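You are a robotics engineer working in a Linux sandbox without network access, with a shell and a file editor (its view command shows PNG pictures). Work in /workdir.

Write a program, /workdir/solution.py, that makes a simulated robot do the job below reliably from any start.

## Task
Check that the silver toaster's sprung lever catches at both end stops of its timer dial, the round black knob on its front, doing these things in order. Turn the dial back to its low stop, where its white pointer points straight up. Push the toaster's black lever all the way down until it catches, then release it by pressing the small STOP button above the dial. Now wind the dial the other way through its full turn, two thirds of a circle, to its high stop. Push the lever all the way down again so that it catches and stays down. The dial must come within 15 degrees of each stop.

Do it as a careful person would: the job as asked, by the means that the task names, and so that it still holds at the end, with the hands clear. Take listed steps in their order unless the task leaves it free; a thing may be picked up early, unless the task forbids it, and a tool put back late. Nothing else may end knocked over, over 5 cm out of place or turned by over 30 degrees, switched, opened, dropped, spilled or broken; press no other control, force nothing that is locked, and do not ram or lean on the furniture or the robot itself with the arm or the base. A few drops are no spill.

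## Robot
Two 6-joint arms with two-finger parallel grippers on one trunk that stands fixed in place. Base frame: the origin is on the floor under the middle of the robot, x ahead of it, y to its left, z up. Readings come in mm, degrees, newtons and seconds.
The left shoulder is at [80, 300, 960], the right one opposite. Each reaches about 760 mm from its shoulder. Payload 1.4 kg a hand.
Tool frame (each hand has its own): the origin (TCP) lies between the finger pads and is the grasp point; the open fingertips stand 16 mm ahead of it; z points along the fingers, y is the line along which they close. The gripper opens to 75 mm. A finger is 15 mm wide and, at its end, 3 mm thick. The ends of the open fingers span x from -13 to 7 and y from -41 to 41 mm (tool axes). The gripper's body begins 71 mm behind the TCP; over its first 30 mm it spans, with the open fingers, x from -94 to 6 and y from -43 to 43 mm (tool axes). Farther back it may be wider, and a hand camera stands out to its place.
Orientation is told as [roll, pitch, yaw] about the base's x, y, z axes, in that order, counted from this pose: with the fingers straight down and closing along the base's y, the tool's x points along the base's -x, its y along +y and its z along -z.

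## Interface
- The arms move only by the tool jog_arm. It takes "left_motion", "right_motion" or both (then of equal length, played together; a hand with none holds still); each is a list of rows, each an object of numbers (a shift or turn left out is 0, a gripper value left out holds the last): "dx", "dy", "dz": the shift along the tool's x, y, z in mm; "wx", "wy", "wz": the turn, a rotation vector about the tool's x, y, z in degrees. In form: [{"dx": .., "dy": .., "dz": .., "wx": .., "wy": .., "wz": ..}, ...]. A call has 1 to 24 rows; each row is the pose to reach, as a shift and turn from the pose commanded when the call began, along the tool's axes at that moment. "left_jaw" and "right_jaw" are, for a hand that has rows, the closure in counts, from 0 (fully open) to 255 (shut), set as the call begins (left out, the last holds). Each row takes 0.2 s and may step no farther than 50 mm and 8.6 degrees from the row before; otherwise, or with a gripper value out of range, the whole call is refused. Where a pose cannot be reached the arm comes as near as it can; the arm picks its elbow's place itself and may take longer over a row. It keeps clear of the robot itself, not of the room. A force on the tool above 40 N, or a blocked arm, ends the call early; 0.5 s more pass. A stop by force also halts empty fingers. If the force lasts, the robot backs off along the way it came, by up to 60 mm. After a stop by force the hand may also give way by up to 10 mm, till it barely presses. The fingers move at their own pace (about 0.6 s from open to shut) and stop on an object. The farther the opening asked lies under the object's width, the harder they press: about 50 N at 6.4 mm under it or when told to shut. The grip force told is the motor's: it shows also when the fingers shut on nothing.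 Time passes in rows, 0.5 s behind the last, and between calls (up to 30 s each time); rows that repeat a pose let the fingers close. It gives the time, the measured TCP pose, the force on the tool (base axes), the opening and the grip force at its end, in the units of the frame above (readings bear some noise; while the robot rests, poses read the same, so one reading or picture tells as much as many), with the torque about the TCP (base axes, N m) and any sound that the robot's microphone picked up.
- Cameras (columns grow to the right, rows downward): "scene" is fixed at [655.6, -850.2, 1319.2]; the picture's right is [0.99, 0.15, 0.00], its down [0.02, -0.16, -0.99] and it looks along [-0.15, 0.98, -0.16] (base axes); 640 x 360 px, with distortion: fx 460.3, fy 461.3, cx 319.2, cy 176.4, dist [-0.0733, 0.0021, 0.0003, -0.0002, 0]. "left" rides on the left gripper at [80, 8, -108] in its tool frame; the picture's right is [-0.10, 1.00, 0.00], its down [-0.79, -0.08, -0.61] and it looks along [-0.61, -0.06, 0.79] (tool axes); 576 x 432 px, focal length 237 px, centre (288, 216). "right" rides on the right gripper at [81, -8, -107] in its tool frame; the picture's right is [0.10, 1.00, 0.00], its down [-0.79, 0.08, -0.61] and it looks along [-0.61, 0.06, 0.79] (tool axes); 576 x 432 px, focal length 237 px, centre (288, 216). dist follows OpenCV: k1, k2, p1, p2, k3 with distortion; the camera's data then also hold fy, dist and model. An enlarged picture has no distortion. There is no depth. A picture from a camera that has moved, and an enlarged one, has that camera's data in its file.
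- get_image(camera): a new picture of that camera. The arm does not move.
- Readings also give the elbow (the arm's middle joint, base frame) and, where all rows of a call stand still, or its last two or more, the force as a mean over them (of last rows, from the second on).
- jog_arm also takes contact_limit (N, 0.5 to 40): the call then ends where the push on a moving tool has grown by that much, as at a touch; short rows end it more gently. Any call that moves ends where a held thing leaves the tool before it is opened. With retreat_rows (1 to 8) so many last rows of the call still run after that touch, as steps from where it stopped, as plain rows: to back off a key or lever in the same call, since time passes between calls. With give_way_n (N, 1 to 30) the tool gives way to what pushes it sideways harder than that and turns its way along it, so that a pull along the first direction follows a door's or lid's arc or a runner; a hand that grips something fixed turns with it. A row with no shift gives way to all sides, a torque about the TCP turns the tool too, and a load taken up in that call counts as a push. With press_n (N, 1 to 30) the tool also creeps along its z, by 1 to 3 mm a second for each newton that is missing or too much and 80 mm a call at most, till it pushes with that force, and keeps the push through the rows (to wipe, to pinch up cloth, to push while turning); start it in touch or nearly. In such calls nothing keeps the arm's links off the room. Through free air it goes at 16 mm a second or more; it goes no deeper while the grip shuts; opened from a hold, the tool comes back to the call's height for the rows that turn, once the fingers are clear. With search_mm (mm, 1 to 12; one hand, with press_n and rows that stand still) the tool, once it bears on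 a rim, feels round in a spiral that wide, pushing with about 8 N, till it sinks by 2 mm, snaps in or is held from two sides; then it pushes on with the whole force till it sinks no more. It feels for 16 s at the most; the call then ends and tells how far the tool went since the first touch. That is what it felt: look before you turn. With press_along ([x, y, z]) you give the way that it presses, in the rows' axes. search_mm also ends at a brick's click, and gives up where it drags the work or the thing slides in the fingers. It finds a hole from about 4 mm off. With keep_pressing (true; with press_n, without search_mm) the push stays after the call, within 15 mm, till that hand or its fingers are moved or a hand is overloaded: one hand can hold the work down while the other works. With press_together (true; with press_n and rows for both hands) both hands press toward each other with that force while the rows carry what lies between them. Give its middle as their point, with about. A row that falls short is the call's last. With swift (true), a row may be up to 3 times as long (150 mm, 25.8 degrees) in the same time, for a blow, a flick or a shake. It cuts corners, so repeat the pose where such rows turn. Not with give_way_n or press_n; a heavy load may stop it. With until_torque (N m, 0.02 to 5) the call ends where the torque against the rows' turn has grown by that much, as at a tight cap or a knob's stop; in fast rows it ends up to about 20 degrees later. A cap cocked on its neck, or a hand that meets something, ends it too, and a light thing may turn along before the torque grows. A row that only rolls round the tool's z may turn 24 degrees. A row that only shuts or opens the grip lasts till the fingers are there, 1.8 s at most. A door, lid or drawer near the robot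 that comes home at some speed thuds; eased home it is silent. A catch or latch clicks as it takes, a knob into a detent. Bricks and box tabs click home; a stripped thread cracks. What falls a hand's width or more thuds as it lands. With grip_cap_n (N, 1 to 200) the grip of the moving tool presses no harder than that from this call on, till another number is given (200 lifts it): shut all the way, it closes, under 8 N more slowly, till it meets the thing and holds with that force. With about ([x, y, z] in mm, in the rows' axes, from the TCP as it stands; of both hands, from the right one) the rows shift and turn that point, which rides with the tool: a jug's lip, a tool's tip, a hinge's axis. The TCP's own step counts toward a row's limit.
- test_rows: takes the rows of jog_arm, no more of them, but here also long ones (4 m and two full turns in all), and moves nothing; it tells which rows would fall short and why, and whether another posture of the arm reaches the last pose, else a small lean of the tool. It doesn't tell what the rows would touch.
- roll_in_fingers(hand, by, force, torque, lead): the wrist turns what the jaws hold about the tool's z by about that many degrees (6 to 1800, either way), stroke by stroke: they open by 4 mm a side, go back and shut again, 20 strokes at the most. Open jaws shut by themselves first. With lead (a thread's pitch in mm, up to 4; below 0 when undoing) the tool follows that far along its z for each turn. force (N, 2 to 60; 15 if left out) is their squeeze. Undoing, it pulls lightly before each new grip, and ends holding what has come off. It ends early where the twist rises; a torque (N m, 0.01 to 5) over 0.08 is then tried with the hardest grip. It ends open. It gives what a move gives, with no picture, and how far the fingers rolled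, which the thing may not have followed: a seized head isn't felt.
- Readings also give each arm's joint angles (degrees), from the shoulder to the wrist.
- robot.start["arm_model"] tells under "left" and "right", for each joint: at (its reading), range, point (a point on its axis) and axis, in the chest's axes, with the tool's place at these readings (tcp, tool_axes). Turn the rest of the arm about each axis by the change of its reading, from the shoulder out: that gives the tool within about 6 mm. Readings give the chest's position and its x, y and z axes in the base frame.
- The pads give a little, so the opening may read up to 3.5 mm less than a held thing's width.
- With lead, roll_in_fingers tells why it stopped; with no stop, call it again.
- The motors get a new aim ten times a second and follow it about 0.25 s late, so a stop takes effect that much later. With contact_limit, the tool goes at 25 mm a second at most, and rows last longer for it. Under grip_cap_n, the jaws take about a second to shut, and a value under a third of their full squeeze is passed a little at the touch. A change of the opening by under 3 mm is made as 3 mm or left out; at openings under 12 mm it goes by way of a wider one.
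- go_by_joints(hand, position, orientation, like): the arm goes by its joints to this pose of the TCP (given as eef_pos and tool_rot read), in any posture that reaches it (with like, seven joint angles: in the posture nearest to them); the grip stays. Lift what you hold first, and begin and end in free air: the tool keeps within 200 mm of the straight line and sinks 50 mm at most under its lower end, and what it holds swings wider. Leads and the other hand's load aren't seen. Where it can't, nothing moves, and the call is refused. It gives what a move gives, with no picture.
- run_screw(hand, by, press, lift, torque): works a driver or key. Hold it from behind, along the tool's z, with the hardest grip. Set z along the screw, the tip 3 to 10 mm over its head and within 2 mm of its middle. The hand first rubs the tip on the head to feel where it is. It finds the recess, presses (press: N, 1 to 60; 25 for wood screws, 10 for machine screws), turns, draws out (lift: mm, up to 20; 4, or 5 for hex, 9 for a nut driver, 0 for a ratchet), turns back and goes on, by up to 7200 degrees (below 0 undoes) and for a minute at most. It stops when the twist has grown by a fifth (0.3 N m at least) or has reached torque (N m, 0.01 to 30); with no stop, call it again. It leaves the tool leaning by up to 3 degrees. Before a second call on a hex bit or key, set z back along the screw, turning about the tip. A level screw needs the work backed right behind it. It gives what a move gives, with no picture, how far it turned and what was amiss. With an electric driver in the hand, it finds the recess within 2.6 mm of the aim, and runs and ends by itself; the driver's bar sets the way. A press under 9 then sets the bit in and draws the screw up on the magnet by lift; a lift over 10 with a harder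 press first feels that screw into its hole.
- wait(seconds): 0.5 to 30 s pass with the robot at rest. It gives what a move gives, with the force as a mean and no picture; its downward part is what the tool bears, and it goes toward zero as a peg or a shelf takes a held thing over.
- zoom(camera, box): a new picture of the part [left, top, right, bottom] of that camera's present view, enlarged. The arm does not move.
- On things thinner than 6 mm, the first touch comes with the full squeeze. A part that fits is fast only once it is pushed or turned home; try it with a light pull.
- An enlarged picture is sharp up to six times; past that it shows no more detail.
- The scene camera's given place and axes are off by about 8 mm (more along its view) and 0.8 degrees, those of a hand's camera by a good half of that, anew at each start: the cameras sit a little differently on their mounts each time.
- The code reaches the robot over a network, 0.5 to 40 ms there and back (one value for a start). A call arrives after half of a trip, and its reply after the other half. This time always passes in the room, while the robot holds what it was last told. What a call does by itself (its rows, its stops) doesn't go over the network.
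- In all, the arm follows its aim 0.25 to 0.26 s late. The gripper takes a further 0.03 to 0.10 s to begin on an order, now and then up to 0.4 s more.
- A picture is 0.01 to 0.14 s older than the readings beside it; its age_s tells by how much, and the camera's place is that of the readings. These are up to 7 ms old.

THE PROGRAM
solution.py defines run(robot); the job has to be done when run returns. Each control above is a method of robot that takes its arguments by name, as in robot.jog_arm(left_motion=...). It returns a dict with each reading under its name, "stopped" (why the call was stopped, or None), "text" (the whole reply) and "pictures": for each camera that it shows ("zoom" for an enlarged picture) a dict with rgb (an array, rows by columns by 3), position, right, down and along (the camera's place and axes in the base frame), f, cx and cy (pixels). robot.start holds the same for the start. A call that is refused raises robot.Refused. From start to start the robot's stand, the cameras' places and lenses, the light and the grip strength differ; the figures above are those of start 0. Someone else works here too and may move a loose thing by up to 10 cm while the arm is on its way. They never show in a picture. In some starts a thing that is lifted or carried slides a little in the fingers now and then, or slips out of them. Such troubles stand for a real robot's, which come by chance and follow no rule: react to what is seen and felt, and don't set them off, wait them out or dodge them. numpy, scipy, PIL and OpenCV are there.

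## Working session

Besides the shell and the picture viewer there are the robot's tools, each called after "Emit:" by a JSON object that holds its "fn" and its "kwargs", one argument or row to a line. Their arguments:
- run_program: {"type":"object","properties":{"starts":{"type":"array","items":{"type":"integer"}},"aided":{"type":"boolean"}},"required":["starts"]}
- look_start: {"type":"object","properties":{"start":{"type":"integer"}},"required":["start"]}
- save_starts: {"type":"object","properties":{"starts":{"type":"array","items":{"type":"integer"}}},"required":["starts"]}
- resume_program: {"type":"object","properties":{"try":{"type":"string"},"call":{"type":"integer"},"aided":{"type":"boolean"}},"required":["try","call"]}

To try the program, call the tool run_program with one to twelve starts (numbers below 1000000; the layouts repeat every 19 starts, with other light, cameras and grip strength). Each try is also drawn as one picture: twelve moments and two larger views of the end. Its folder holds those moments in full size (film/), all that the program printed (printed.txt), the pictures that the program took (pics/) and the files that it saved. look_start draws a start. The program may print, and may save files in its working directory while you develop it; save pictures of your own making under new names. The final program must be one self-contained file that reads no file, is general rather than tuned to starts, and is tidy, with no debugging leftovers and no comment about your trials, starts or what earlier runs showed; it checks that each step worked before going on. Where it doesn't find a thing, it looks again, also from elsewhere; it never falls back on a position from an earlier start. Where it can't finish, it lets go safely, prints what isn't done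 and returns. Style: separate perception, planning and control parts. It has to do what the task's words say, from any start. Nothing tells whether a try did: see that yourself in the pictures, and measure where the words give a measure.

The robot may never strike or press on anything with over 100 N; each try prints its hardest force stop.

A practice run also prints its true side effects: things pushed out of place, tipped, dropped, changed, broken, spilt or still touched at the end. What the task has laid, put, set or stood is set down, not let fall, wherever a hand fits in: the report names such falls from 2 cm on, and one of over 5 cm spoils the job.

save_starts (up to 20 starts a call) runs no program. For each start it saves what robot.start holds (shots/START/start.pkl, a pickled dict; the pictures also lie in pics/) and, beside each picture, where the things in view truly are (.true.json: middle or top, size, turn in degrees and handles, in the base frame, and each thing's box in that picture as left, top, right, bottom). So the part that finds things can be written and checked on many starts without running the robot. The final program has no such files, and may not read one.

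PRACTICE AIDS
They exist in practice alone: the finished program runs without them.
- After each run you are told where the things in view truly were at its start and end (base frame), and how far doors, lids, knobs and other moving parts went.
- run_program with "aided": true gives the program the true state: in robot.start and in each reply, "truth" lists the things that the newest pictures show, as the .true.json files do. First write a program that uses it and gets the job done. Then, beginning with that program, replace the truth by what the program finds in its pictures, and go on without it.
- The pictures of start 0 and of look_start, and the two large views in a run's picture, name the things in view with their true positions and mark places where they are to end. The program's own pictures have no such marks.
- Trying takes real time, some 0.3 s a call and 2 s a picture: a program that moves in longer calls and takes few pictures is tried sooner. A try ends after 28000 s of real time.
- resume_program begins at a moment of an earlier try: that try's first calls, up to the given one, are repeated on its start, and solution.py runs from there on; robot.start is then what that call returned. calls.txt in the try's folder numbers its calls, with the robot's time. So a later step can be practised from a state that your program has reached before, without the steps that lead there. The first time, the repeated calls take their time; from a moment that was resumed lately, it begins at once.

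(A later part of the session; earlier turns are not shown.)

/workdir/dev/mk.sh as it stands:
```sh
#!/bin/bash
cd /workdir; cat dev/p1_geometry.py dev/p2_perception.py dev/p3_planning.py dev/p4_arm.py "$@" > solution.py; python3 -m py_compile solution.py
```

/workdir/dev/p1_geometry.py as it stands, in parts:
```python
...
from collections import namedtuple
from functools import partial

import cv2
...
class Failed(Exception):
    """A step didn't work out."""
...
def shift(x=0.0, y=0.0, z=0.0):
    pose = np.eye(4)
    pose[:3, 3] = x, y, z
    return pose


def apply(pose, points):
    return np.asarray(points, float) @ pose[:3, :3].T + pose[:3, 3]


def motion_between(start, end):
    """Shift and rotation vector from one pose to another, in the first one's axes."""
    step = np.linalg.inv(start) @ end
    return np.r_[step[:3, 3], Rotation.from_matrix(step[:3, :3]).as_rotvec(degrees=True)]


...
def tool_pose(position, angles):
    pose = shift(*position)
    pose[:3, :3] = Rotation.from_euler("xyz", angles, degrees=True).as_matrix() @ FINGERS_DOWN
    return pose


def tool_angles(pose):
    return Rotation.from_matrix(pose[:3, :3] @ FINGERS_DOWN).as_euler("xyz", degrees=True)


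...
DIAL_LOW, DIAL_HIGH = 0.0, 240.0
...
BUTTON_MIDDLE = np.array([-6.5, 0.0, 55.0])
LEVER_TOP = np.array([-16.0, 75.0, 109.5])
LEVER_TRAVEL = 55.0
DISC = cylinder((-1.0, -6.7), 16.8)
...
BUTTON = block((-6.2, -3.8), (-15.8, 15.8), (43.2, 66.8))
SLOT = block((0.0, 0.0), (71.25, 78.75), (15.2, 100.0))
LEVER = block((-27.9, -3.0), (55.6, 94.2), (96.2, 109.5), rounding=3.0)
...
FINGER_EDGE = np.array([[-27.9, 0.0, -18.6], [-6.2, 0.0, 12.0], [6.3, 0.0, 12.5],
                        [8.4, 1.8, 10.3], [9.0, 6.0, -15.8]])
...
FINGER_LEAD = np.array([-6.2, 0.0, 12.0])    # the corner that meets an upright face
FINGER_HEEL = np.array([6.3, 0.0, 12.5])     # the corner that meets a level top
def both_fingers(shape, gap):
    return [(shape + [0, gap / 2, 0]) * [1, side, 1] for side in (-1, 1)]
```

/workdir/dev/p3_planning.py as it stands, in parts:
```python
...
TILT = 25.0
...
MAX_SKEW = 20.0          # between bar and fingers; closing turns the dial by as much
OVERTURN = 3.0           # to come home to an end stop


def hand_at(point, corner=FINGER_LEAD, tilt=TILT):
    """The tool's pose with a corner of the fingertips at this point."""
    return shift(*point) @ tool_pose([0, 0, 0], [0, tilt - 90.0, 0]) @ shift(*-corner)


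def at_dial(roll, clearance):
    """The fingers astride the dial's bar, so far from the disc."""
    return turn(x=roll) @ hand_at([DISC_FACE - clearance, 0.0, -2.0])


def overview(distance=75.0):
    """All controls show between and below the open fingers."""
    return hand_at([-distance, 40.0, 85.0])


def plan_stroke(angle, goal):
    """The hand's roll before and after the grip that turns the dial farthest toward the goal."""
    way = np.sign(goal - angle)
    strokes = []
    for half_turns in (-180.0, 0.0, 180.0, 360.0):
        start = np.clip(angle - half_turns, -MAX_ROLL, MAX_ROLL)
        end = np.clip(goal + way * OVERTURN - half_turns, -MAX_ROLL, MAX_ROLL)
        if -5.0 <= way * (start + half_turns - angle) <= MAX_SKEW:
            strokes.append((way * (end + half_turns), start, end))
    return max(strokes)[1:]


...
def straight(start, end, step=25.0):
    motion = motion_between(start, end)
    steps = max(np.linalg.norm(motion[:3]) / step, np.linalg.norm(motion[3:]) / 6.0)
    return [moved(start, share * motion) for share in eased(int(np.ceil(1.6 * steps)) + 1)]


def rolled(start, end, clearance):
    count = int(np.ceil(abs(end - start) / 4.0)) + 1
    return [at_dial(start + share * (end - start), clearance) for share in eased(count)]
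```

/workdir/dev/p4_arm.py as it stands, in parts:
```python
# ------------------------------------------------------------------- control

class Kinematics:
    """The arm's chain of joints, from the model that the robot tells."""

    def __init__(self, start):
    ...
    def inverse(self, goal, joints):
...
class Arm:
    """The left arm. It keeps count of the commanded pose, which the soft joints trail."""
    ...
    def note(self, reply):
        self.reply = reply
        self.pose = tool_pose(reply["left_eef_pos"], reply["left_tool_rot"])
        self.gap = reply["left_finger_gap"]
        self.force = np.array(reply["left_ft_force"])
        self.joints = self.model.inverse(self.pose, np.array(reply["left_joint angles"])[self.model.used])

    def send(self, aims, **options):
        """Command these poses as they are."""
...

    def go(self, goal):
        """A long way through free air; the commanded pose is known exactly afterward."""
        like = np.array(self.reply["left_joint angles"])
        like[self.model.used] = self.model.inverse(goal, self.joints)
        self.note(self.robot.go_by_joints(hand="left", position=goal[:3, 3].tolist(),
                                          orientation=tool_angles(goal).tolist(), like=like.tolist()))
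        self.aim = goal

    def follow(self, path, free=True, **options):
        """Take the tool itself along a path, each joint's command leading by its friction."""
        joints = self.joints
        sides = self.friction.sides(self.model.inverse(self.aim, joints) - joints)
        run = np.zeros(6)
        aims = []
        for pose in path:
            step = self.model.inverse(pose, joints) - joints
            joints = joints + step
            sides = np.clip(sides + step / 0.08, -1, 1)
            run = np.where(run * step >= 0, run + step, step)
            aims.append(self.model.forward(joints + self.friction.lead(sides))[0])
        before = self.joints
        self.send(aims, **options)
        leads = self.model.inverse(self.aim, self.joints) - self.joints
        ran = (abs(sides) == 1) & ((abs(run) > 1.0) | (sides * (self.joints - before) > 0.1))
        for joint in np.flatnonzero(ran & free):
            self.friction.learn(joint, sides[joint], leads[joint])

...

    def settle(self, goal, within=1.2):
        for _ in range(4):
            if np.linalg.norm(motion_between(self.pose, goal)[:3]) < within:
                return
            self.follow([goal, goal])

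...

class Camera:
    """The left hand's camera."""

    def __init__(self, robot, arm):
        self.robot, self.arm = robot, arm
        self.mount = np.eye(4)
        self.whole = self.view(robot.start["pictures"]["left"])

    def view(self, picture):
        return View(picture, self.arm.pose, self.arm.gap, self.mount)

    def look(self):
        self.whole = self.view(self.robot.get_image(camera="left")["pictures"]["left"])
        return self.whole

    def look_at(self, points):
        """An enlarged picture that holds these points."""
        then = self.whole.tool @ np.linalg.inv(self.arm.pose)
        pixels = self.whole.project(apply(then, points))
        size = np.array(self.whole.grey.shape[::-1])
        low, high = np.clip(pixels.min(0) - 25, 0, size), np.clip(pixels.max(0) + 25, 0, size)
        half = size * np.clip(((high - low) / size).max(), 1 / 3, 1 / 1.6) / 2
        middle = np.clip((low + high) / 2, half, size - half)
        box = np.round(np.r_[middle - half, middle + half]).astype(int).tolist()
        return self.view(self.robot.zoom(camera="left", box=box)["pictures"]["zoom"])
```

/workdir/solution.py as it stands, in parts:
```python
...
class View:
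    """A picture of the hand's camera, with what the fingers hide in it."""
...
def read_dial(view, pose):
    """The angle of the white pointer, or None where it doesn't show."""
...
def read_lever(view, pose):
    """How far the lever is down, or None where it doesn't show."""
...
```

View /workdir/runs/005_start0/film.png

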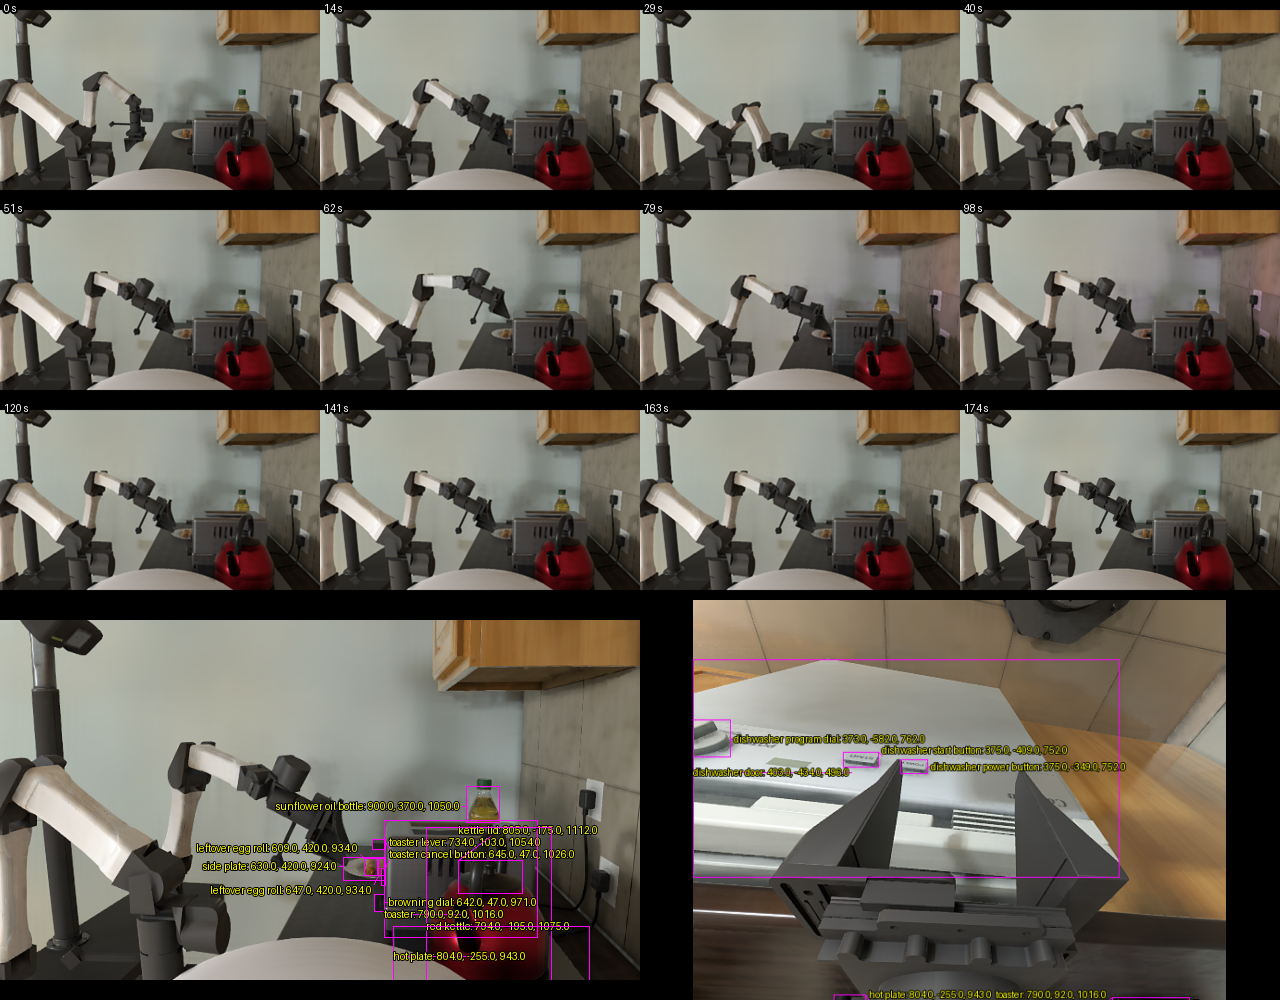

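```bash
cd /workdir && python3 - <<'E'
s=open('dev/p3_planning.py').read()
a=s.index('def overview'); b=s.index('def plan_stroke')
s=s[:a]+'''def over_lever(height, back=0.0):
    """The shut fingers so far over the raised lever."""
    return hand_at(LEVER_TOP + [-back, 0.0, height], FINGER_HEEL)


def at_button(clearance):
    """The shut fingers so far from STOP; they aim high, as a push makes them sag."""
    return hand_at(BUTTON_MIDDLE + [-clearance, 0.0, 3.0])


def overview(distance=80.0):
    """All controls show below the shut fingers."""
    return hand_at([-distance, 35.0, 110.0])


def lookouts():
    """Poses in the base frame from which to look over the counter for the toaster."""
    return [tool_pose(position, [0.0, TILT - 90.0, 0.0])
            for position in ([400, 100, 1050], [400, 0, 1080], [400, 250, 1080], [340, 100, 1120])]


'''+s[b:]
open('dev/p3_planning.py','w').write(s)

s=open('dev/p4_arm.py').read()
a=s.index('    def go(self, goal):'); b=s.index('    def follow(')
s=s[:a]+'''    def reset_aim(self):
        """Command the present pose outright: a stop or a release may have changed the command."""
        self.aim = self.pose
        self.note(self.robot.go_by_joints(hand="left", position=self.aim[:3, 3].tolist(),
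                                          orientation=tool_angles(self.aim).tolist(),
                                          like=self.reply["left_joint angles"]))

'''+s[b:]
a=s.index('    def settle('); b=s.index('class Camera')
s=s[:a]+'''    def set_gap(self, gap):
        self.send([self.aim], left_jaw=int(round(255 * (1 - gap / 75.0))), grip_cap_n=SQUEEZE)


'''+s[b:]
s=s.replace('''# ------------------------------------------------------------------- control
''','''# ------------------------------------------------------------------- control

SQUEEZE = 15.0           # newtons; so light that the fingers give at the dial's stops

''')
s=s.replace('''        self.force = np.array(reply["left_ft_force"])\n''','')
s=s.replace('''        self.mount = np.eye(4)
        self.whole = self.view(robot.start["pictures"]["left"])

    def view(self, picture):
        return View(picture, self.arm.pose, self.arm.gap, self.mount)
''','''        self.mount = None
        self.whole = self.view(robot.start["pictures"]["left"])

    def view(self, picture):
        mount = np.eye(4) if self.mount is None else self.mount
        return View(picture, self.arm.pose, self.arm.gap, mount)

    def calibrate(self):
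        """Find how the camera sits on the hand, unless that is known."""
        if self.mount is None:
            edges = np.vstack(both_fingers(FINGER_EDGE, self.arm.gap))
            self.mount = find_mount(self.look_at(apply(self.arm.pose, edges)))
''')
open('dev/p4_arm.py','w').write(s)
E
cat > dev/p5_job.py <<'E'
# ----------------------------------------------------------------------- job

DIAL_GAP = 32.0          # of the fingers round the dial's bar
STANDOFF, GRIP_CLEARANCE = 30.0, 4.0
DIAL_TOLERANCE = 7.0
ATTEMPTS = 3


class Job:
    """The job's steps, each aimed and checked by the hand's camera."""

    def __init__(self, robot):
        self.arm = Arm(robot)
        self.camera = Camera(robot, self.arm)
        self.front = None        # the toaster's pose as last seen; it varies with the arm's posture
        self.heading = None      # the turn of that pose in the overview
        self.dial = None
        self.lever = None

    def observe(self, doubt=1.0):
        """Update the toaster's pose, its dial and its lever from a new picture."""
        expected = shift(*self.front[:3, 3]) @ self.heading
        for sideways in (15.0, 30.0):
            view = self.camera.look_at(apply(expected, np.vstack([DISC, BUTTON, SLOT, LEVER])))
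            fit = track_front(view, expected, self.dial, sideways, doubt)
            if fit.support > 0.65 and fit.length > 70.0:
                self.front = fit.pose
                self.dial, self.lever = read_dial(view, fit.pose), read_lever(view, fit.pose)
                return
        raise Failed("the toaster isn't where it was expected")

    def move(self, target, **options):
        self.arm.move(self.front @ target, **options)

    def align(self, target, within=2.5, **options):
        """Bring the hand to a pose in the toaster's frame, till the pictures agree."""
        for _ in range(5):
            self.move(target, **options)
            self.observe()
            miss = np.linalg.norm(motion_between(self.arm.pose, self.front @ target)[:3])
            if miss < within:
                return
        if miss > within + 3.0:
            raise Failed("the hand doesn't get to its place")

    def inspect(self):
        self.move(overview())
        self.observe()

    def lever_is(self, travel):
        return self.lever is not None and abs(self.lever - travel) < 8.0

    def dial_is(self, angle, tolerance=DIAL_TOLERANCE):
        return self.dial is not None and abs(self.dial - angle) < tolerance

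    def find_toaster(self):
        self.camera.calibrate()
        self.arm.rise(LOOKOUT_FLOOR)
        for lookout in lookouts():
            self.arm.move(lookout)
            self.arm.reset_aim()
            self.camera.calibrate()
            fit = search_front(self.camera.look())[0]
            if fit.support > 0.65 and fit.length > 200.0:
                break
        else:
            raise Failed("the toaster wasn't found")
        self.front, self.dial = fit.pose, None
        self.arm.set_gap(0.0)
        for distance in (120.0, 80.0):
            self.heading = shift(*-self.front[:3, 3]) @ self.front
            self.move(overview(distance))
            self.observe(doubt=4.0)
        self.heading = shift(*-self.front[:3, 3]) @ self.front

    def stroke(self, start, end):
        """Grip the dial's bar, roll the hand from start to end, let go and look."""
        before = self.dial
        self.align(at_dial(start, STANDOFF), within=6.0)
        self.align(at_dial(start, 18.0))
        self.align(at_dial(start, GRIP_CLEARANCE), step=8.0, free=False)
        self.arm.set_gap(0.0)
        if not 6.0 < self.arm.gap < 15.0:
            raise Failed("the fingers missed the dial's bar")
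        self.arm.follow([self.front @ pose for pose in rolled(start, end, GRIP_CLEARANCE)], free=False)
        self.arm.set_gap(DIAL_GAP)
        self.move(at_dial(end, STANDOFF), free=False)
        self.arm.reset_aim()
        self.dial = end + 180.0 * round((before - start) / 180.0)
        self.observe()

    def turn_dial(self, goal):
        self.arm.set_gap(DIAL_GAP)
        for _ in range(4):
            if self.dial is None:
                raise Failed("the dial's pointer doesn't show")
            if self.dial_is(goal):
                break
            self.stroke(*plan_stroke(self.dial, goal))
        self.arm.set_gap(0.0)
        self.inspect()
        if not self.dial_is(goal, DIAL_TOLERANCE + 3.0):
            raise Failed("the dial isn't at its stop")

    def latch_lever(self):
        if self.lever_is(LEVER_TRAVEL):
            return
        self.align(over_lever(14.0, back=30.0), within=6.0)
        self.align(over_lever(10.0), within=3.0)
        self.move(over_lever(-LEVER_TRAVEL - 12.0, back=2.0), step=8.0, free=False)
        self.move(over_lever(14.0, back=10.0), free=False)
        self.observe()
        if not self.lever_is(LEVER_TRAVEL):
            raise Failed("the lever didn't catch")

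    def press_stop(self):
        """Release the lever, which must still be down, before the timer does."""
        self.align(at_button(35.0), within=8.0)
        self.align(at_button(10.0))
        if not self.lever_is(LEVER_TRAVEL):
            raise Failed("the lever rose before STOP was pressed")
        self.move(at_button(0.0), step=8.0, free=False)
        for _ in range(6):
            if self.arm.heard("pop"):
                break
            nudge = self.front[:3, :3] @ [2.5, 0.0, 1.5]
            self.arm.send([shift(*nudge) @ self.arm.aim] * 2)
        self.move(at_button(35.0), free=False)
        self.inspect()
        if not self.lever_is(0.0):
            raise Failed("STOP didn't release the lever")

    def latch_and_release(self):
        self.latch_lever()
        self.press_stop()

    def latch_and_leave(self):
        self.latch_lever()
        self.inspect()
        if not (self.lever_is(LEVER_TRAVEL) and self.dial_is(DIAL_HIGH, 12.0)):
            raise Failed("the lever isn't down with the dial at its high stop")
        self.move(overview(160.0))

    def let_go(self):
        """Open the fingers and back away from the toaster."""
        self.arm.set_gap(DIAL_GAP)
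        if self.front is not None:
            room = -apply(np.linalg.inv(self.front), self.arm.pose[:3, 3])[0]
            away = self.front[:3, 0] * min(room - 110.0, 0.0)
            self.arm.move(shift(*away) @ self.arm.pose, free=False)
        self.arm.reset_aim()
        self.front = None


def run(robot):
    job = Job(robot)
    steps = [("turning the dial to its low stop", partial(job.turn_dial, DIAL_LOW)),
             ("latching the lever and releasing it with STOP", job.latch_and_release),
             ("winding the dial to its high stop", partial(job.turn_dial, DIAL_HIGH)),
             ("latching the lever again", job.latch_and_leave)]
    for number, (name, step) in enumerate(steps):
        for _ in range(ATTEMPTS):
            try:
                if job.front is None:
                    job.find_toaster()
                step()
                break
            except (Failed, robot.Refused) as trouble:
                print(f"Trouble in {name}: {trouble}")
                with suppress(Failed, robot.Refused):
                    job.let_go()
        else:
            print("Not done: " + "; ".join(name for name, _ in steps[number:]))
            return
    print("Done: the lever caught at both end stops of the dial.")
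E
python3 - <<'E'
s=open('/workdir/dev/p1_geometry.py').read()
s=s.replace("from functools import partial\n","from contextlib import suppress\nfrom functools import partial\n")
open('/workdir/dev/p1_geometry.py','w').write(s)
s=open('/workdir/dev/p4_arm.py').read()
s=s.replace('''    def set_gap(self, gap):''','''    def rise(self, height):
        """Go up to this height unless higher, a little toward the trunk for room at the counter."""
        climb = height - self.pose[2, 3]
        if climb > 0:
            self.move(shift(-0.15 * climb, 0.0, climb) @ self.pose)

    def heard(self, sound):
        return any(line.startswith("heard") and sound in line for line in self.reply["text"].splitlines())

    def set_gap(self, gap):''')
open('/workdir/dev/p4_arm.py','w').write(s)
s=open('/workdir/dev/p3_planning.py').read()
s=s.replace("OVERTURN = 3.0           # to come home to an end stop\n","OVERTURN = 3.0           # to come home to an end stop\nLOOKOUT_FLOOR = 1015.0   # from this height on, the hand passes well over the counter\n")
open('/workdir/dev/p3_planning.py','w').write(s)
E
cat > dev/rec.py <<'E'


# ---- development recorder
import pickle as _pk
np.set_printoptions(precision=1,suppress=True,linewidth=200)
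class Rec:
    def __init__(s,robot):
        s._r=robot; s.start=robot.start; s.Refused=robot.Refused; s.log=[('start',{},robot.start)]
    def __getattr__(s,name):
        def call(**kw):
            r=getattr(s._r,name)(**kw); s.log.append((name,kw,r))
            if name in('jog_arm','go_by_joints','wait'):
                x=[l[:150] for l in r['text'].split('\n') if not l.startswith(('time','left_','right_','chest','left joints allow'))]
                if x or r['stopped']: print('      !',len(s.log)-1,r['time'],r['stopped'],x)
            return r
        return call
    def save(s): _pk.dump(s.log,open('log.pkl','wb'))
_run=run
_tf=track_front; _last=[None]
def track_front(*a,**k):
    f=_tf(*a,**k); _last[0]=f; return f
_obs=Job.observe
def _observe(self,*a,**k):
    import sys
    try: _obs(self,*a,**k)
    finally:
        f=_last[0]; arm=self.arm; rel=np.linalg.inv(self.front)@arm.pose
        fr=sys._getframe(1); tag=fr.f_code.co_name
        if tag in('align','inspect'): tag=fr.f_back.f_code.co_name+':'+tag
        lag=Rotation.from_matrix(arm.aim[:3,:3]@arm.pose[:3,:3].T).as_rotvec(degrees=True)
        print(len(arm.robot.log)-1,arm.reply['time'],tag,'P',motion_between(np.eye(4),f.pose),round(f.support,2),int(f.length),'dial',self.dial and round(self.dial,1),'lev',self.lever,'lead',apply(rel,FINGER_LEAD),'gap',arm.gap,'lag',arm.aim[:3,3]-arm.pose[:3,3],lag,flush=True)
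Job.observe=_observe
_fm=find_mount
def find_mount(v):
    m=_fm(v); print('mount',None if m is None else motion_between(np.eye(4),m)); return m
_sf=search_front
def search_front(v):
    F=_sf(v); print('search',[(round(float(f.support),2),int(f.length)) for f in F[:6]],motion_between(np.eye(4),F[0].pose)); return F
def run(robot):
    rec=Rec(robot)
    try: _run(rec)
    finally: rec.save()
E
dev/mk.sh dev/p5_job.py dev/rec.py; python3 - <<'E'
import pickle,numpy as np
exec(open('/workdir/solution.py').read())
st=pickle.load(open('/workdir/shots/0/start.pkl','rb')); K=Kinematics(st)
p=tool_pose(st['left_eef_pos'],st['left_tool_rot']); j=np.array(st['left_joint angles'])[K.used]
for g in [shift(-20,0,131)@p]+lookouts()+lookouts()[:1]:
    for q in straight(p,g): j=K.inverse(q,j); print(q[:3,3],j)
    p=g; print()
E
```

```text
[305.  302.3 887.2] [ -0.3   7.6 118.1  54.2  90.3  -0.3]
[303.6 302.3 896.5] [ -0.3   6.5 117.   56.3  90.3  -0.3]
[301.4 302.3 911. ] [ -0.3   5.1 115.2  59.6  90.3  -0.3]
[298.6 302.3 929.3] [ -0.3   3.5 112.7  63.8  90.3  -0.3]
[295.5 302.3 949.5] [ -0.3   2.  109.5  68.4  90.3  -0.3]
[292.4 302.3 969.7] [ -0.3   0.9 106.   73.   90.3  -0.3]
[289.6 302.3 988. ] [ -0.3   0.3 102.5  77.1  90.3  -0.3]
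[ 287.4  302.3 1002.5] [-0.3 -0.1 99.6 80.4 90.3 -0.3]
[ 286.   302.3 1011.8] [-0.3 -0.2 97.6 82.5 90.3 -0.3]
[ 285.5  302.3 1015. ] [-0.3 -0.2 96.9 83.3 90.3 -0.3]

[ 286.3  300.9 1015.2] [-0.  -0.4 97.  82.9 90.3 -0. ]
[ 288.6  296.8 1015.9] [ 0.8 -1.1 97.2 82.  90.3  0.8]
[ 292.4  290.1 1017.1] [ 2.3 -2.1 97.7 80.4 90.4  2.3]
[ 297.6  281.  1018.7] [ 4.3 -3.5 98.4 78.2 90.8  4.3]
[ 304.   269.7 1020.6] [ 6.9 -5.1 99.3 75.3 91.5  6.7]
[ 311.4  256.5 1022.9] [  9.9  -6.8 100.5  71.8  92.8   9.6]
[ 319.8  241.8 1025.5] [ 13.4  -8.6 101.9  67.7  94.7  12.7]
[ 328.7  226.  1028.2] [ 17.3 -10.2 103.5  63.1  97.3  15.7]
[ 338.   209.5 1031.1] [ 21.3 -11.5 105.3  58.1 100.6  18.6]
[ 347.5  192.8 1033.9] [ 25.3 -12.5 107.2  52.8 104.4  21.1]
[ 356.8  176.3 1036.8] [ 29.1 -13.  109.1  47.2 108.5  22.9]
[ 365.7  160.5 1039.5] [ 32.6 -13.2 111.   41.6 112.7  24.1]
[ 374.1  145.8 1042.1] [ 35.7 -12.9 112.7  35.9 116.8  24.7]
[ 381.5  132.6 1044.4] [ 38.3 -12.4 114.3  30.4 120.4  24.6]
[ 387.9  121.3 1046.3] [ 40.4 -11.8 115.6  25.3 123.4  24.2]
[ 393.1  112.2 1047.9] [ 41.9 -11.  116.7  20.9 125.8  23.5]
[ 396.9  105.5 1049.1] [ 43.  -10.4 117.5  17.5 127.5  22.8]
[ 399.2  101.4 1049.8] [ 43.6 -10.  118.   15.3 128.5  22.3]
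[ 400.  100. 1050.] [ 43.8  -9.8 118.1  14.6 128.9  22.1]

[ 400.    96.2 1051.1] [ 44.4  -9.2 117.3  15.  129.3  22.5]
[ 400.    85.4 1054.4] [ 45.9  -7.5 114.9  16.4 130.6  23.5]
[ 400.    69.1 1059.3] [ 48.   -4.8 111.2  18.5 132.3  25.1]
[ 400.   50. 1065.] [ 50.2  -1.5 106.4  21.1 134.1  26.9]
[ 400.    30.9 1070.7] [ 52.3   2.  101.4  23.9 135.8  28.6]
[ 400.    14.6 1075.6] [ 53.9   5.   96.8  26.5 137.1  30.1]
[ 400.     3.8 1078.9] [ 54.9   7.1  93.6  28.3 137.9  31. ]
[ 400.    0. 1080.] [ 55.2   7.8  92.4  29.  138.1  31.3]

[ 400.     2.1 1080. ] [ 55.1   7.4  92.9  28.8 138.   31.2]
[ 400.     8.4 1080. ] [ 54.5   6.2  94.4  28.1 137.5  30.6]
[ 400.    18.7 1080. ] [ 53.5   4.3  96.7  27.1 136.8  29.7]
[ 400.    32.6 1080. ] [ 52.1   1.7  99.6  25.9 135.6  28.5]
[ 400.    49.7 1080. ] [ 50.2  -1.4 102.9  24.5 134.2  26.9]
[ 400.    69.3 1080. ] [ 47.9  -4.8 106.5  23.2 132.3  25.1]
[ 400.    90.8 1080. ] [ 45.1  -8.4 110.   21.9 130.   23. ]
[ 400.   113.5 1080. ] [ 41.9 -12.1 113.3  20.8 127.2  20.7]
[ 400.   136.5 1080. ] [ 38.1 -15.6 116.3  20.  124.   18.3]
[ 400.   159.2 1080. ] [ 34.1 -18.8 118.8  19.3 120.5  15.9]
[ 400.   180.7 1080. ] [ 29.8 -21.5 120.9  18.9 116.8  13.6]
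[ 400.   200.3 1080. ] [ 25.6 -23.7 122.4  18.7 113.   11.4]
[ 400.   217.4 1080. ] [ 21.6 -25.4 123.5  18.5 109.5   9.5]
[ 400.   231.3 1080. ] [ 18.2 -26.6 124.3  18.4 106.5   7.9]
[ 400.   241.6 1080. ] [ 15.7 -27.3 124.8  18.4 104.2   6.8]
[ 400.   247.9 1080. ] [ 14.  -27.7 125.   18.4 102.7   6. ]
[ 400.  250. 1080.] [ 13.5 -27.9 125.1  18.4 102.2   5.8]

[ 399.   247.4 1080.7] [ 14.2 -27.9 125.   18.6 102.8   6.1]
[ 396.   240.  1082.7] [ 16.4 -28.  124.5  19.4 104.8   7.1]
[ 391.2  228.  1085.9] [ 19.8 -28.  123.7  20.8 107.9   8.7]
[ 385.   212.5 1090. ] [ 24.3 -27.8 122.4  22.5 111.9  10.8]
[ 377.8  194.4 1094.8] [ 29.6 -27.  120.6  24.6 116.6  13.5]
[ 370.  175. 1100.] [ 35.  -25.6 118.3  27.  121.3  16.5]
[ 362.2  155.6 1105.2] [ 40.3 -23.8 115.6  29.6 125.9  19.7]
[ 355.   137.5 1110. ] [ 44.9 -21.7 112.8  32.3 129.7  22.8]
[ 348.8  122.  1114.1] [ 48.6 -19.6 110.1  34.7 132.8  25.6]
[ 344.   110.  1117.3] [ 51.3 -17.9 107.8  36.8 135.   27.8]
[ 341.   102.6 1119.3] [ 52.9 -16.7 106.3  38.1 136.3  29.2]
[ 340.  100. 1120.] [ 53.5 -16.3 105.7  38.6 136.7  29.7]

[ 343.   100.  1116.5] [ 52.9 -16.1 106.6  37.3 136.3  29.2]
[ 351.3  100.  1106.8] [ 51.4 -15.7 108.7  33.8 135.1  27.9]
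[ 363.3  100.  1092.8] [ 49.4 -14.7 111.5  28.8 133.5  26.2]
[ 376.7  100.  1077.2] [ 47.2 -13.3 114.3  23.5 131.7  24.6]
[ 388.7  100.  1063.2] [ 45.4 -11.6 116.4  18.8 130.2  23.2]
[ 397.   100.  1053.5] [ 44.3 -10.3 117.7  15.7 129.2  22.4]
[ 400.  100. 1050.] [ 43.8  -9.8 118.1  14.6 128.9  22.1]
```

Emit:
{"fn": "run_program", "kwargs": {
  "starts": [0,1,2]
}}

```text
start 0: the program ran to its end; ended at 162 s after 109 calls; force stops 0; side effects: none; picture: runs/006_start0/film.png
truly, at the start (base frame, mm): browning dial middle [642.0, 47.0, 971.0], turned to 100.0 degrees (shut 0.0, open 240.0); toaster lever middle [734.0, 103.0, 1054.0], slid to -0.0 (shut 0.0, open 55.0); toaster cancel button middle [645.0, 47.0, 1026.0], slid to -0.0 (shut 0.0, open 2.0); dishwasher power button middle [375.0, -349.0, 752.0], slid to -0.0 (shut 0.0, open 2.0); dishwasher start button middle [375.0, -409.0, 752.0], slid to -0.0 (shut 0.0, open 2.0); dishwasher program dial middle [373.0, -582.0, 762.0], turned to -0.0 degrees (shut 0.0, open 240.0); leftover egg roll middle [609.0, 420.0, 934.0], turned -90.0 degrees; side plate middle [630.0, 420.0, 924.0], turned -90.0 degrees; leftover egg roll middle [647.0, 420.0, 934.0], turned -90.0 degrees; dishwasher door middle [403.0, -434.0, 496.0], turned to -0.0 degrees (shut 0.0, open 88.0)
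truly, at the end (base frame, mm): browning dial middle [642.0, 47.0, 971.0], turned to 240.0 degrees (shut 0.0, open 240.0); toaster lever middle [734.0, 103.0, 999.0], slid to 54.5 (shut 0.0, open 55.0); toaster cancel button middle [645.0, 47.0, 1026.0], slid to -0.0 (shut 0.0, open 2.0); dishwasher power button middle [375.0, -349.0, 752.0], slid to -0.0 (shut 0.0, open 2.0); dishwasher start button middle [375.0, -409.0, 752.0], slid to -0.0 (shut 0.0, open 2.0); dishwasher program dial middle [373.0, -582.0, 762.0], turned to -0.0 degrees (shut 0.0, open 240.0); toaster middle [790.0, 92.0, 1016.0], turned -90.0 degrees; left hot plate knob middle [657.0, -175.0, 944.0], turned to 0.0 degrees (shut 0.0, open 165.0); leftover egg roll middle [609.0, 420.0, 934.0], turned -90.0 degrees; side plate middle [630.0, 420.0, 924.0], turned -90.0 degrees; leftover egg roll middle [647.0, 420.0, 934.0], turned -90.0 degrees; kettle lid middle [805.0, -175.0, 1112.0], turned -28.0 degrees; dishwasher door middle [403.0, -434.0, 496.0], turned to -0.0 degrees (shut 0.0, open 88.0); red kettle middle [794.0, -195.0, 1075.0], turned -28.0 degrees
truly, parts that move: browning dial turns from 0 (shut) to 240 (open) degrees: 100 at the start, -0 to 240 on the way, 240 at the end; toaster lever slides from 0 (shut) to 55 (open) mm: -0 at the start, -0 to 54.7 on the way, 54.5 at the end; toaster cancel button slides from 0 (shut) to 2 (open) mm: -0 at the start, -0 to 1.2 on the way, -0 at the end; dishwasher power button slides from 0 (shut) to 2 (open) mm: -0 at the start, -0 to -0 on the way, -0 at the end; dishwasher start button slides from 0 (shut) to 2 (open) mm: -0 at the start, -0 to -0 on the way, -0 at the end; dishwasher program dial turns from 0 (shut) to 240 (open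) degrees: -0 at the start, -0 to -0 on the way, -0 at the end; dishwasher door turns from 0 (shut) to 88 (open) degrees: -0 at the start, -0 to -0 on the way, -0 at the end; left hot plate knob turns from 0 (shut) to 165 (open) degrees: 0 at the start, 0 to 0 on the way, 0 at the end
. ] [ 0.5  0.3 -0.1]
68 94.7 stroke:align P [649.7  45.1 973.    2.8  -0.1  -1.3] 0.94 228 dial -1.4 lev None lead [-38.5  -0.   -3.9] gap 31.8 lag [ 1.  -2.9 -2.7] [-0.2  0.1  0.3]
70 96.1 stroke:align P [650.8  48.5 972.9   2.9   0.2  -1.3] 0.94 202 dial -1.1 lev None lead [-26.6  -4.3  -1.1] gap 31.8 lag [ 1.9  0.8 -4.7] [ 0.2  0.5 -0. ]
72 97.5 stroke:align P [650.7  48.5 974.    2.8   0.1  -1.2] 0.89 208 dial -1.9 lev None lead [-26.   -0.1  -3.7] gap 31.8 lag [-0.9  2.4  4.9] [-0.1 -0.2 -0.2]
74 99.4 stroke:align P [650.5  49.2 972.9   2.8   0.2  -1.5] 0.85 198 dial -0.6 lev None lead [-11.9  -1.   -1.3] gap 31.8 lag [ 2.4  0.7 -3.7] [ 0.5  0.5 -0.1]
80 110.1 stroke P [650.5  43.6 973.9   3.1   0.8  -1.3] 0.9 471 dial 83.9 lev 0.0 lead [-38.7   7.4  -2.9] gap 31.8 lag [ 0.3 -0.2  2. ] [-0.3 -0.2  0.1]
83 121.2 stroke:align P [649.3  47.  971.5   2.1  -1.4  -1.3] 0.95 157 dial 86.6 lev None lead [-36.3  -4.8   2.9] gap 31.8 lag [-1.1  1.1 -6.5] [-0.   0.6  0.2]
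85 122.7 stroke:align P [648.9  46.7 971.2   3.4  -1.3  -0.7] 0.98 184 dial 85.5 lev None lead [-25.8  -1.6  -0. ] gap 31.8 lag [2.8 0.5 0.5] [-0.4 -0.8 -0.1]
87 124.4 stroke:align P [650.1  47.6 970.5   2.1  -1.6  -0.7] 0.92 147 dial 86.5 lev None lead [-13.   -2.5   2.4] gap 31.8 lag [ 3.4  1.6 -5.4] [0.4 0.4 0.5]
89 125.8 stroke:align P [649.1  47.1 970.8   3.3  -1.4  -0.5] 0.98 186 dial 85.3 lev None lead [-11.   -1.2   1.5] gap 31.8 lag [ 2.5  0.3 -1.3] [-0.4 -0.4 -0.2]
96 140.1 stroke P [650.9  44.2 973.7   2.9   1.1  -1.2] 0.92 405 dial 239.6 lev -0.5 lead [-39.4   2.9  -8.5] gap 31.5 lag [ 0.3 -0.5  1.8] [-0.2 -0.2  0. ]
99 147.1 turn_dial:inspect P [649.7  53.3 971.7   2.8   0.   -1.9] 0.84 391 dial 240.0 lev 0.0 lead [-77.1  25.3 112.1] gap 0.0 lag [-1.9  2.   5.5] [-0.8 -0.1  0.1]
101 149.4 latch_lever:align P [649.   56.1 969.2   3.   -0.3  -1.5] 0.96 409 dial None lev 0.0 lead [-39.2  74.1 136.7] gap 0.0 lag [ 2.6 -0.8 -2. ] [ 0.   0.1 -0. ]
103 151.0 latch_lever:align P [649.1  57.3 969.1   3.1  -0.4  -1.4] 1.0 378 dial None lev 0.0 lead [-10.8  74.  132.1] gap 0.0 lag [ 2.5  0.1 -3.8] [0.2 0.4 0.1]
106 157.2 latch_lever P [647.6  54.7 968.6   3.8  -0.6  -1.3] 0.94 244 dial None lev 55.0 lead [-18.   79.7 134.5] gap 0.0 lag [ 0.2 -2.9 -2.9] [ 0.1  0.5 -0.1]
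108 159.6 latch_and_leave:inspect P [648.3  50.6 970.9   3.    0.7  -2.4] 0.7 240 dial 238.5 lev 57.0 lead [-82.8  35.2 108.2] gap 0.0 lag [-1.9 -0.4  6.3] [-0.5 -1.   0.4]
Done: the lever caught at both end stops of the dial.

start 1: the program ran to its end; ended at 152 s after 101 calls; force stops 0; side effects: none; picture: runs/006_start1/film.png
truly, at the start (base frame, mm): browning dial middle [592.0, -3.0, 971.0], turned to 100.0 degrees (shut 0.0, open 240.0); toaster lever middle [684.0, 53.0, 1054.0], slid to -0.0 (shut 0.0, open 55.0); toaster cancel button middle [595.0, -3.0, 1026.0], slid to -0.0 (shut 0.0, open 2.0); dishwasher power button middle [325.0, -399.0, 752.0], slid to -0.0 (shut 0.0, open 2.0); dishwasher start button middle [325.0, -459.0, 752.0], slid to -0.0 (shut 0.0, open 2.0); leftover egg roll middle [559.0, 370.0, 934.0], turned -90.0 degrees; side plate middle [580.0, 370.0, 924.0], turned -90.0 degrees; leftover egg roll middle [597.0, 370.0, 934.0], turned -90.0 degrees; left hot plate knob middle [607.0, -225.0, 944.0], turned to 0.0 degrees (shut 0.0, open 165.0); right hot plate knob middle [607.0, -410.0, 944.0], turned to 0.0 degrees (shut 0.0, open 165.0); dishwasher door middle [353.0, -484.0, 496.0], turned to -0.0 degrees (shut 0.0, open 88.0)
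truly, at the end (base frame, mm): browning dial middle [586.0, 6.0, 971.0], turned to 239.9 degrees (shut 0.0, open 240.0); toaster lever middle [680.0, 59.0, 999.0], slid to 54.5 (shut 0.0, open 55.0); toaster cancel button middle [589.0, 6.0, 1026.0], slid to -0.0 (shut 0.0, open 2.0); dishwasher power button middle [325.0, -399.0, 752.0], slid to -0.0 (shut 0.0, open 2.0); dishwasher start button middle [325.0, -459.0, 752.0], slid to -0.0 (shut 0.0, open 2.0); left hot plate knob middle [607.0, -225.0, 944.0], turned to 0.0 degrees (shut 0.0, open 165.0); toaster middle [736.0, 46.0, 1016.0], turned -92.0 degrees; right hot plate knob middle [607.0, -410.0, 944.0], turned to 0.0 degrees (shut 0.0, open 165.0); leftover egg roll middle [559.0, 370.0, 934.0], turned -90.0 degrees; side plate middle [580.0, 370.0, 924.0], turned -90.0 degrees; leftover egg roll middle [597.0, 370.0, 934.0], turned -90.0 degrees; dishwasher door middle [353.0, -484.0, 496.0], turned to -0.0 degrees (shut 0.0, open 88.0); kettle lid middle [755.0, -225.0, 1112.0], turned -28.0 degrees; red kettle middle [744.0, -245.0, 1075.0], turned -28.0 degrees
truly, parts that move: browning dial turns from 0 (shut) to 240 (open) degrees: 100 at the start, -0 to 240 on the way, 239.9 at the end; toaster lever slides from 0 (shut) to 55 (open) mm: -0 at the start, -0 to 54.8 on the way, 54.5 at the end; toaster cancel button slides from 0 (shut) to 2 (open) mm: -0 at the start, -0 to 1.3 on the way, -0 at the end; dishwasher power button slides from 0 (shut) to 2 (open) mm: -0 at the start, -0 to -0 on the way, -0 at the end; dishwasher start button slides from 0 (shut) to 2 (open) mm: -0 at the start, -0 to -0 on the way, -0 at the end; left hot plate knob turns from 0 (shut) to 165 (open) degrees: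 0 at the start, 0 to 0 on the way, 0 at the end; right hot plate knob turns from 0 (shut) to 165 (open) degrees: 0 at the start, 0 to 0 on the way, 0 at the end; dishwasher door turns from 0 (shut) to 88 (open) degrees: -0 at the start, -0 to -0 on the way, -0 at the end
1.5] [-0.4 -0.4 -0.2]
60 83.5 stroke:align P [585.5  -3.9 992.4  -3.6  -3.5   1.3] 0.91 214 dial -1.3 lev None lead [-37.9  -0.5  -6.2] gap 32.0 lag [-0.8 -0.8  9.1] [-1.1 -0.7  0. ]
62 85.0 stroke:align P [586.4  -2.4 989.5  -3.4  -3.1   1.1] 0.94 234 dial 0.3 lev None lead [-26.5  -2.6   5.7] gap 32.0 lag [ 3.2  1.3 -5.8] [0.7 0.5 0.4]
64 86.4 stroke:align P [586.5  -2.6 990.   -3.5  -3.2   1.4] 0.9 232 dial -1.6 lev None lead [-26.1   0.8  -2.5] gap 32.0 lag [  0.1   1.7 -11.4] [ 0.9  1.1 -0.3]
66 88.3 stroke:align P [586.7  -2.8 989.3  -3.4  -3.2   1.2] 0.85 216 dial -0.7 lev None lead [-11.7  -0.8  -1.2] gap 32.0 lag [ 2.2  0.8 -4. ] [ 0.5  0.5 -0.4]
72 99.4 stroke P [574.7  -0.3 981.4  -4.5  -3.4   0.2] 0.94 492 dial 86.4 lev 0.0 lead [-25.8  -1.5   5.4] gap 31.9 lag [-0.1 -0.4  1. ] [-0.  -0.1 -0.1]
75 110.6 stroke:align P [581.2   3.7 995.2  -3.   -2.7  -0.3] 0.99 177 dial 88.4 lev None lead [-44.9  -4.8 -16.8] gap 31.9 lag [-0.5  0.8 -5.5] [-0.4  0.6 -0.2]
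77 112.2 stroke:align P [583.    3.1 996.4  -3.2  -3.1   0.8] 0.99 159 dial 86.3 lev None lead [-38.4  -2.3   3.4] gap 31.9 lag [1.3 1.1 7.8] [-0.2 -0.6 -0.3]
79 113.6 stroke:align P [582.9   2.7 994.5  -3.1  -2.9   0.7] 1.0 172 dial 86.1 lev None lead [-24.8  -1.    0.6] gap 31.9 lag [ 3.1  0.9 -4.8] [0.2 0.8 0.4]
81 115.5 stroke:align P [582.1   2.3 993.9  -3.2  -2.6   0.1] 0.94 186 dial 87.0 lev None lead [-11.1  -2.    0.5] gap 31.9 lag [ 2.3  0.  -5.4] [ 0.   0.8 -0.5]
88 130.0 stroke P [577.2   0.9 985.2  -4.   -4.   -0.3] 0.96 429 dial 241.0 lev 0.0 lead [-32.4   2.6   7.1] gap 32.4 lag [-0.1 -0.7  1.5] [-0.3 -0.1 -0.1]
91 137.1 turn_dial:inspect P [591.6  -0.7 997.2  -3.5  -3.3   0.2] 0.85 393 dial 240.7 lev -3.0 lead [-95.3  37.7 100.9] gap 0.0 lag [-1.3  2.2  2.2] [-0.5 -0.1  0.1]
93 139.4 latch_lever:align P [597.4  -1.5 995.6  -2.6  -3.9   0.5] 0.92 405 dial None lev 0.0 lead [-45.4  78.3 133.8] gap 0.0 lag [ 1.9 -0.1 -2. ] [ 0.7  0.6 -0.2]
95 141.3 latch_lever:align P [597.6  -2.3 993.3  -2.4  -4.1   0.4] 0.95 385 dial None lev 0.0 lead [-11.2  75.  132. ] gap 0.0 lag [ 2.1  1.5 -2.8] [ 0.8  0.5 -0.2]
98 147.5 latch_lever P [595.7  -4.6 995.6  -2.1  -3.9   0.2] 0.91 262 dial None lev 55.0 lead [-20.5  79.2 131.6] gap 0.0 lag [-2.6 -0.1 11.4] [-0.7 -0.9  0.1]
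100 149.9 latch_and_leave:inspect P [590.6  -4.4 995.7  -3.1  -2.8   0.2] 0.67 229 dial 239.7 lev 57.5 lead [-77.   33.4 108.8] gap 0.0 lag [-2.1  0.7  4.8] [-0.7 -0.8  0.1]
Done: the lever caught at both end stops of the dial.

start 2: the program ran to its end; ended at 156 s after 104 calls; force stops 0; side effects: none; picture: runs/006_start2/film.png
truly, at the start (base frame, mm): browning dial middle [592.0, 47.0, 971.0], turned to 100.0 degrees (shut 0.0, open 240.0); toaster lever middle [684.0, 103.0, 1054.0], slid to -0.0 (shut 0.0, open 55.0); toaster cancel button middle [595.0, 47.0, 1026.0], slid to -0.0 (shut 0.0, open 2.0); dishwasher power button middle [325.0, -349.0, 752.0], slid to -0.0 (shut 0.0, open 2.0); dishwasher start button middle [325.0, -409.0, 752.0], slid to -0.0 (shut 0.0, open 2.0); leftover egg roll middle [559.0, 420.0, 934.0], turned -90.0 degrees; side plate middle [580.0, 420.0, 924.0], turned -90.0 degrees; dishwasher program dial middle [323.0, -582.0, 762.0], turned to -0.0 degrees (shut 0.0, open 240.0); leftover egg roll middle [597.0, 420.0, 934.0], turned -90.0 degrees; left hot plate knob middle [607.0, -175.0, 944.0], turned to 0.0 degrees (shut 0.0, open 165.0); dishwasher door middle [353.0, -434.0, 496.0], turned to -0.0 degrees (shut 0.0, open 88.0)
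truly, at the end (base frame, mm): browning dial middle [591.0, 49.0, 971.0], turned to 240.0 degrees (shut 0.0, open 240.0); toaster lever middle [683.0, 104.0, 999.0], slid to 54.5 (shut 0.0, open 55.0); toaster cancel button middle [594.0, 49.0, 1026.0], slid to -0.0 (shut 0.0, open 2.0); dishwasher power button middle [325.0, -349.0, 752.0], slid to -0.0 (shut 0.0, open 2.0); dishwasher start button middle [325.0, -409.0, 752.0], slid to -0.0 (shut 0.0, open 2.0); dishwasher program dial middle [323.0, -582.0, 762.0], turned to -0.0 degrees (shut 0.0, open 240.0); right hot plate knob middle [607.0, -360.0, 944.0], turned to 0.0 degrees (shut 0.0, open 165.0); toaster middle [739.0, 93.0, 1016.0], turned -90.0 degrees; left hot plate knob middle [607.0, -175.0, 944.0], turned to 0.0 degrees (shut 0.0, open 165.0); leftover egg roll middle [559.0, 420.0, 934.0], turned -90.0 degrees; side plate middle [580.0, 420.0, 924.0], turned -90.0 degrees; leftover egg roll middle [597.0, 420.0, 934.0], turned -90.0 degrees; dishwasher door middle [353.0, -434.0, 496.0], turned to -0.0 degrees (shut 0.0, open 88.0); kettle lid middle [755.0, -175.0, 1112.0], turned -28.0 degrees; red kettle middle [744.0, -195.0, 1075.0], turned -28.0 degrees
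truly, parts that move: browning dial turns from 0 (shut) to 240 (open) degrees: 100 at the start, -0 to 240 on the way, 240 at the end; toaster lever slides from 0 (shut) to 55 (open) mm: -0 at the start, -0 to 54.8 on the way, 54.5 at the end; toaster cancel button slides from 0 (shut) to 2 (open) mm: -0 at the start, -0 to 1 on the way, -0 at the end; dishwasher power button slides from 0 (shut) to 2 (open) mm: -0 at the start, -0 to -0 on the way, -0 at the end; dishwasher start button slides from 0 (shut) to 2 (open) mm: -0 at the start, -0 to -0 on the way, -0 at the end; dishwasher program dial turns from 0 (shut) to 240 (open) degrees: -0 at the start, -0 to -0 on the way, -0 at the end; left hot plate knob turns from 0 (shut) to 165 (open) degrees: 0 at the start, 0 to 0 on the way, 0 at the end; dishwasher door turns from 0 (shut) to 88 (open) degrees: -0 at the start, -0 to -0 on the way, -0 at the end
7.2  -4.6  -2.5   1.2] 0.93 508 dial 85.9 lev 0.0 lead [-30.   -1.9   2. ] gap 32.0 lag [-0.4 -0.6  0.7] [-0.1 -0.   0. ]
64 98.8 stroke:align P [592.1  51.4 983.7  -3.7  -0.1   0.6] 0.99 178 dial 85.4 lev None lead [-45.5  -4.2 -10.9] gap 32.0 lag [-0.4  1.5 -4.2] [-0.1  0.2 -0. ]
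66 100.2 stroke:align P [593.3  50.3 984.4  -3.7  -0.9   1.1] 1.0 174 dial 84.3 lev None lead [-38.8  -0.9   2. ] gap 32.0 lag [2.  1.4 7.7] [-0.4 -0.8  0.1]
68 101.5 stroke:align P [592.3  50.2 983.5  -3.7  -0.    0.7] 0.99 174 dial 86.1 lev None lead [-24.9  -2.9  -0.3] gap 32.0 lag [ 3.4  3.  -2.7] [0.4 0.  0.5]
70 103.3 stroke:align P [592.3  49.8 983.7  -3.7  -0.1   0.4] 0.91 183 dial 85.7 lev None lead [-12.4  -1.3   1.5] gap 32.0 lag [ 3.1  1.2 -4.3] [-0.1  0.7 -0.2]
77 117.9 stroke P [587.7  46.4 980.5  -4.   -3.    1.6] 0.92 432 dial 241.8 lev 0.0 lead [-32.3   7.7   0.7] gap 32.2 lag [ 0.1 -0.5  1. ] [-0.2 -0.2  0. ]
80 124.9 turn_dial:inspect P [598.4  46.7 985.3  -3.7  -1.2   2. ] 0.86 394 dial 240.2 lev -2.5 lead [-93.8  37.9 102.4] gap 0.0 lag [-0.4  1.4  2.7] [-0.6 -0.3  0.3]
82 127.0 latch_lever:align P [602.3  44.  985.7  -3.   -1.8   2.5] 0.91 399 dial None lev 0.0 lead [-42.4  79.2 134.6] gap 0.0 lag [ 2.2  1.6 -1.8] [ 0.5  0.5 -0.2]
84 128.8 latch_lever:align P [602.1  42.8 985.   -3.   -1.8   2.5] 0.93 400 dial None lev 0.0 lead [-11.   76.7 131.1] gap 0.0 lag [ 2.6  0.9 -1.3] [0.5 0.3 0. ]
87 134.9 latch_lever P [600.9  40.6 986.2  -2.5  -2.    2.4] 0.93 265 dial None lev 55.0 lead [-19.2  77.5 134. ] gap 0.0 lag [-2.  -0.4  7.9] [-0.4 -0.8 -0.1]
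90 137.2 latch_and_leave:inspect P [597.3  42.  985.1  -4.4  -2.    4.1] 0.61 211 dial None lev 55.0 lead [-78.7  35.6 110.5] gap 0.0 lag [-2.5 -1.6  3.8] [-0.5 -0.6  0.1]
Trouble in latching the lever again: the toaster isn't where it was expected
search [(0.96, 297), (0.96, 297), (0.96, 297), (0.96, 297), (0.96, 294), (0.82, 285)] [597.2  50.6 987.3  -3.8   1.    3. ]
99 151.1 find_toaster P [599.4  47.2 985.5  -3.3  -1.1   1.4] 0.67 229 dial 238.9 lev 58.5 lead [-118.7   35.2  115.7] gap 0.0 lag [ 2.1  0.6 -1. ] [-0.2  0.3  0.1]
101 152.7 find_toaster P [599.1  45.8 984.7  -3.1  -1.    1.9] 0.73 219 dial 239.2 lev 58.0 lead [-80.1  38.7 110.4] gap 0.0 lag [ 4.2 -1.3  1. ] [-0.2 -0.5 -0.2]
103 154.1 latch_and_leave:inspect P [597.4  42.2 985.2  -3.3  -1.    1.5] 0.7 208 dial 239.2 lev 57.5 lead [-77.9  37.  112. ] gap 0.0 lag [ 1.3 -3.9 -0.9] [-0.1 -0.2  0.2]
Done: the lever caught at both end stops of the dial.
```

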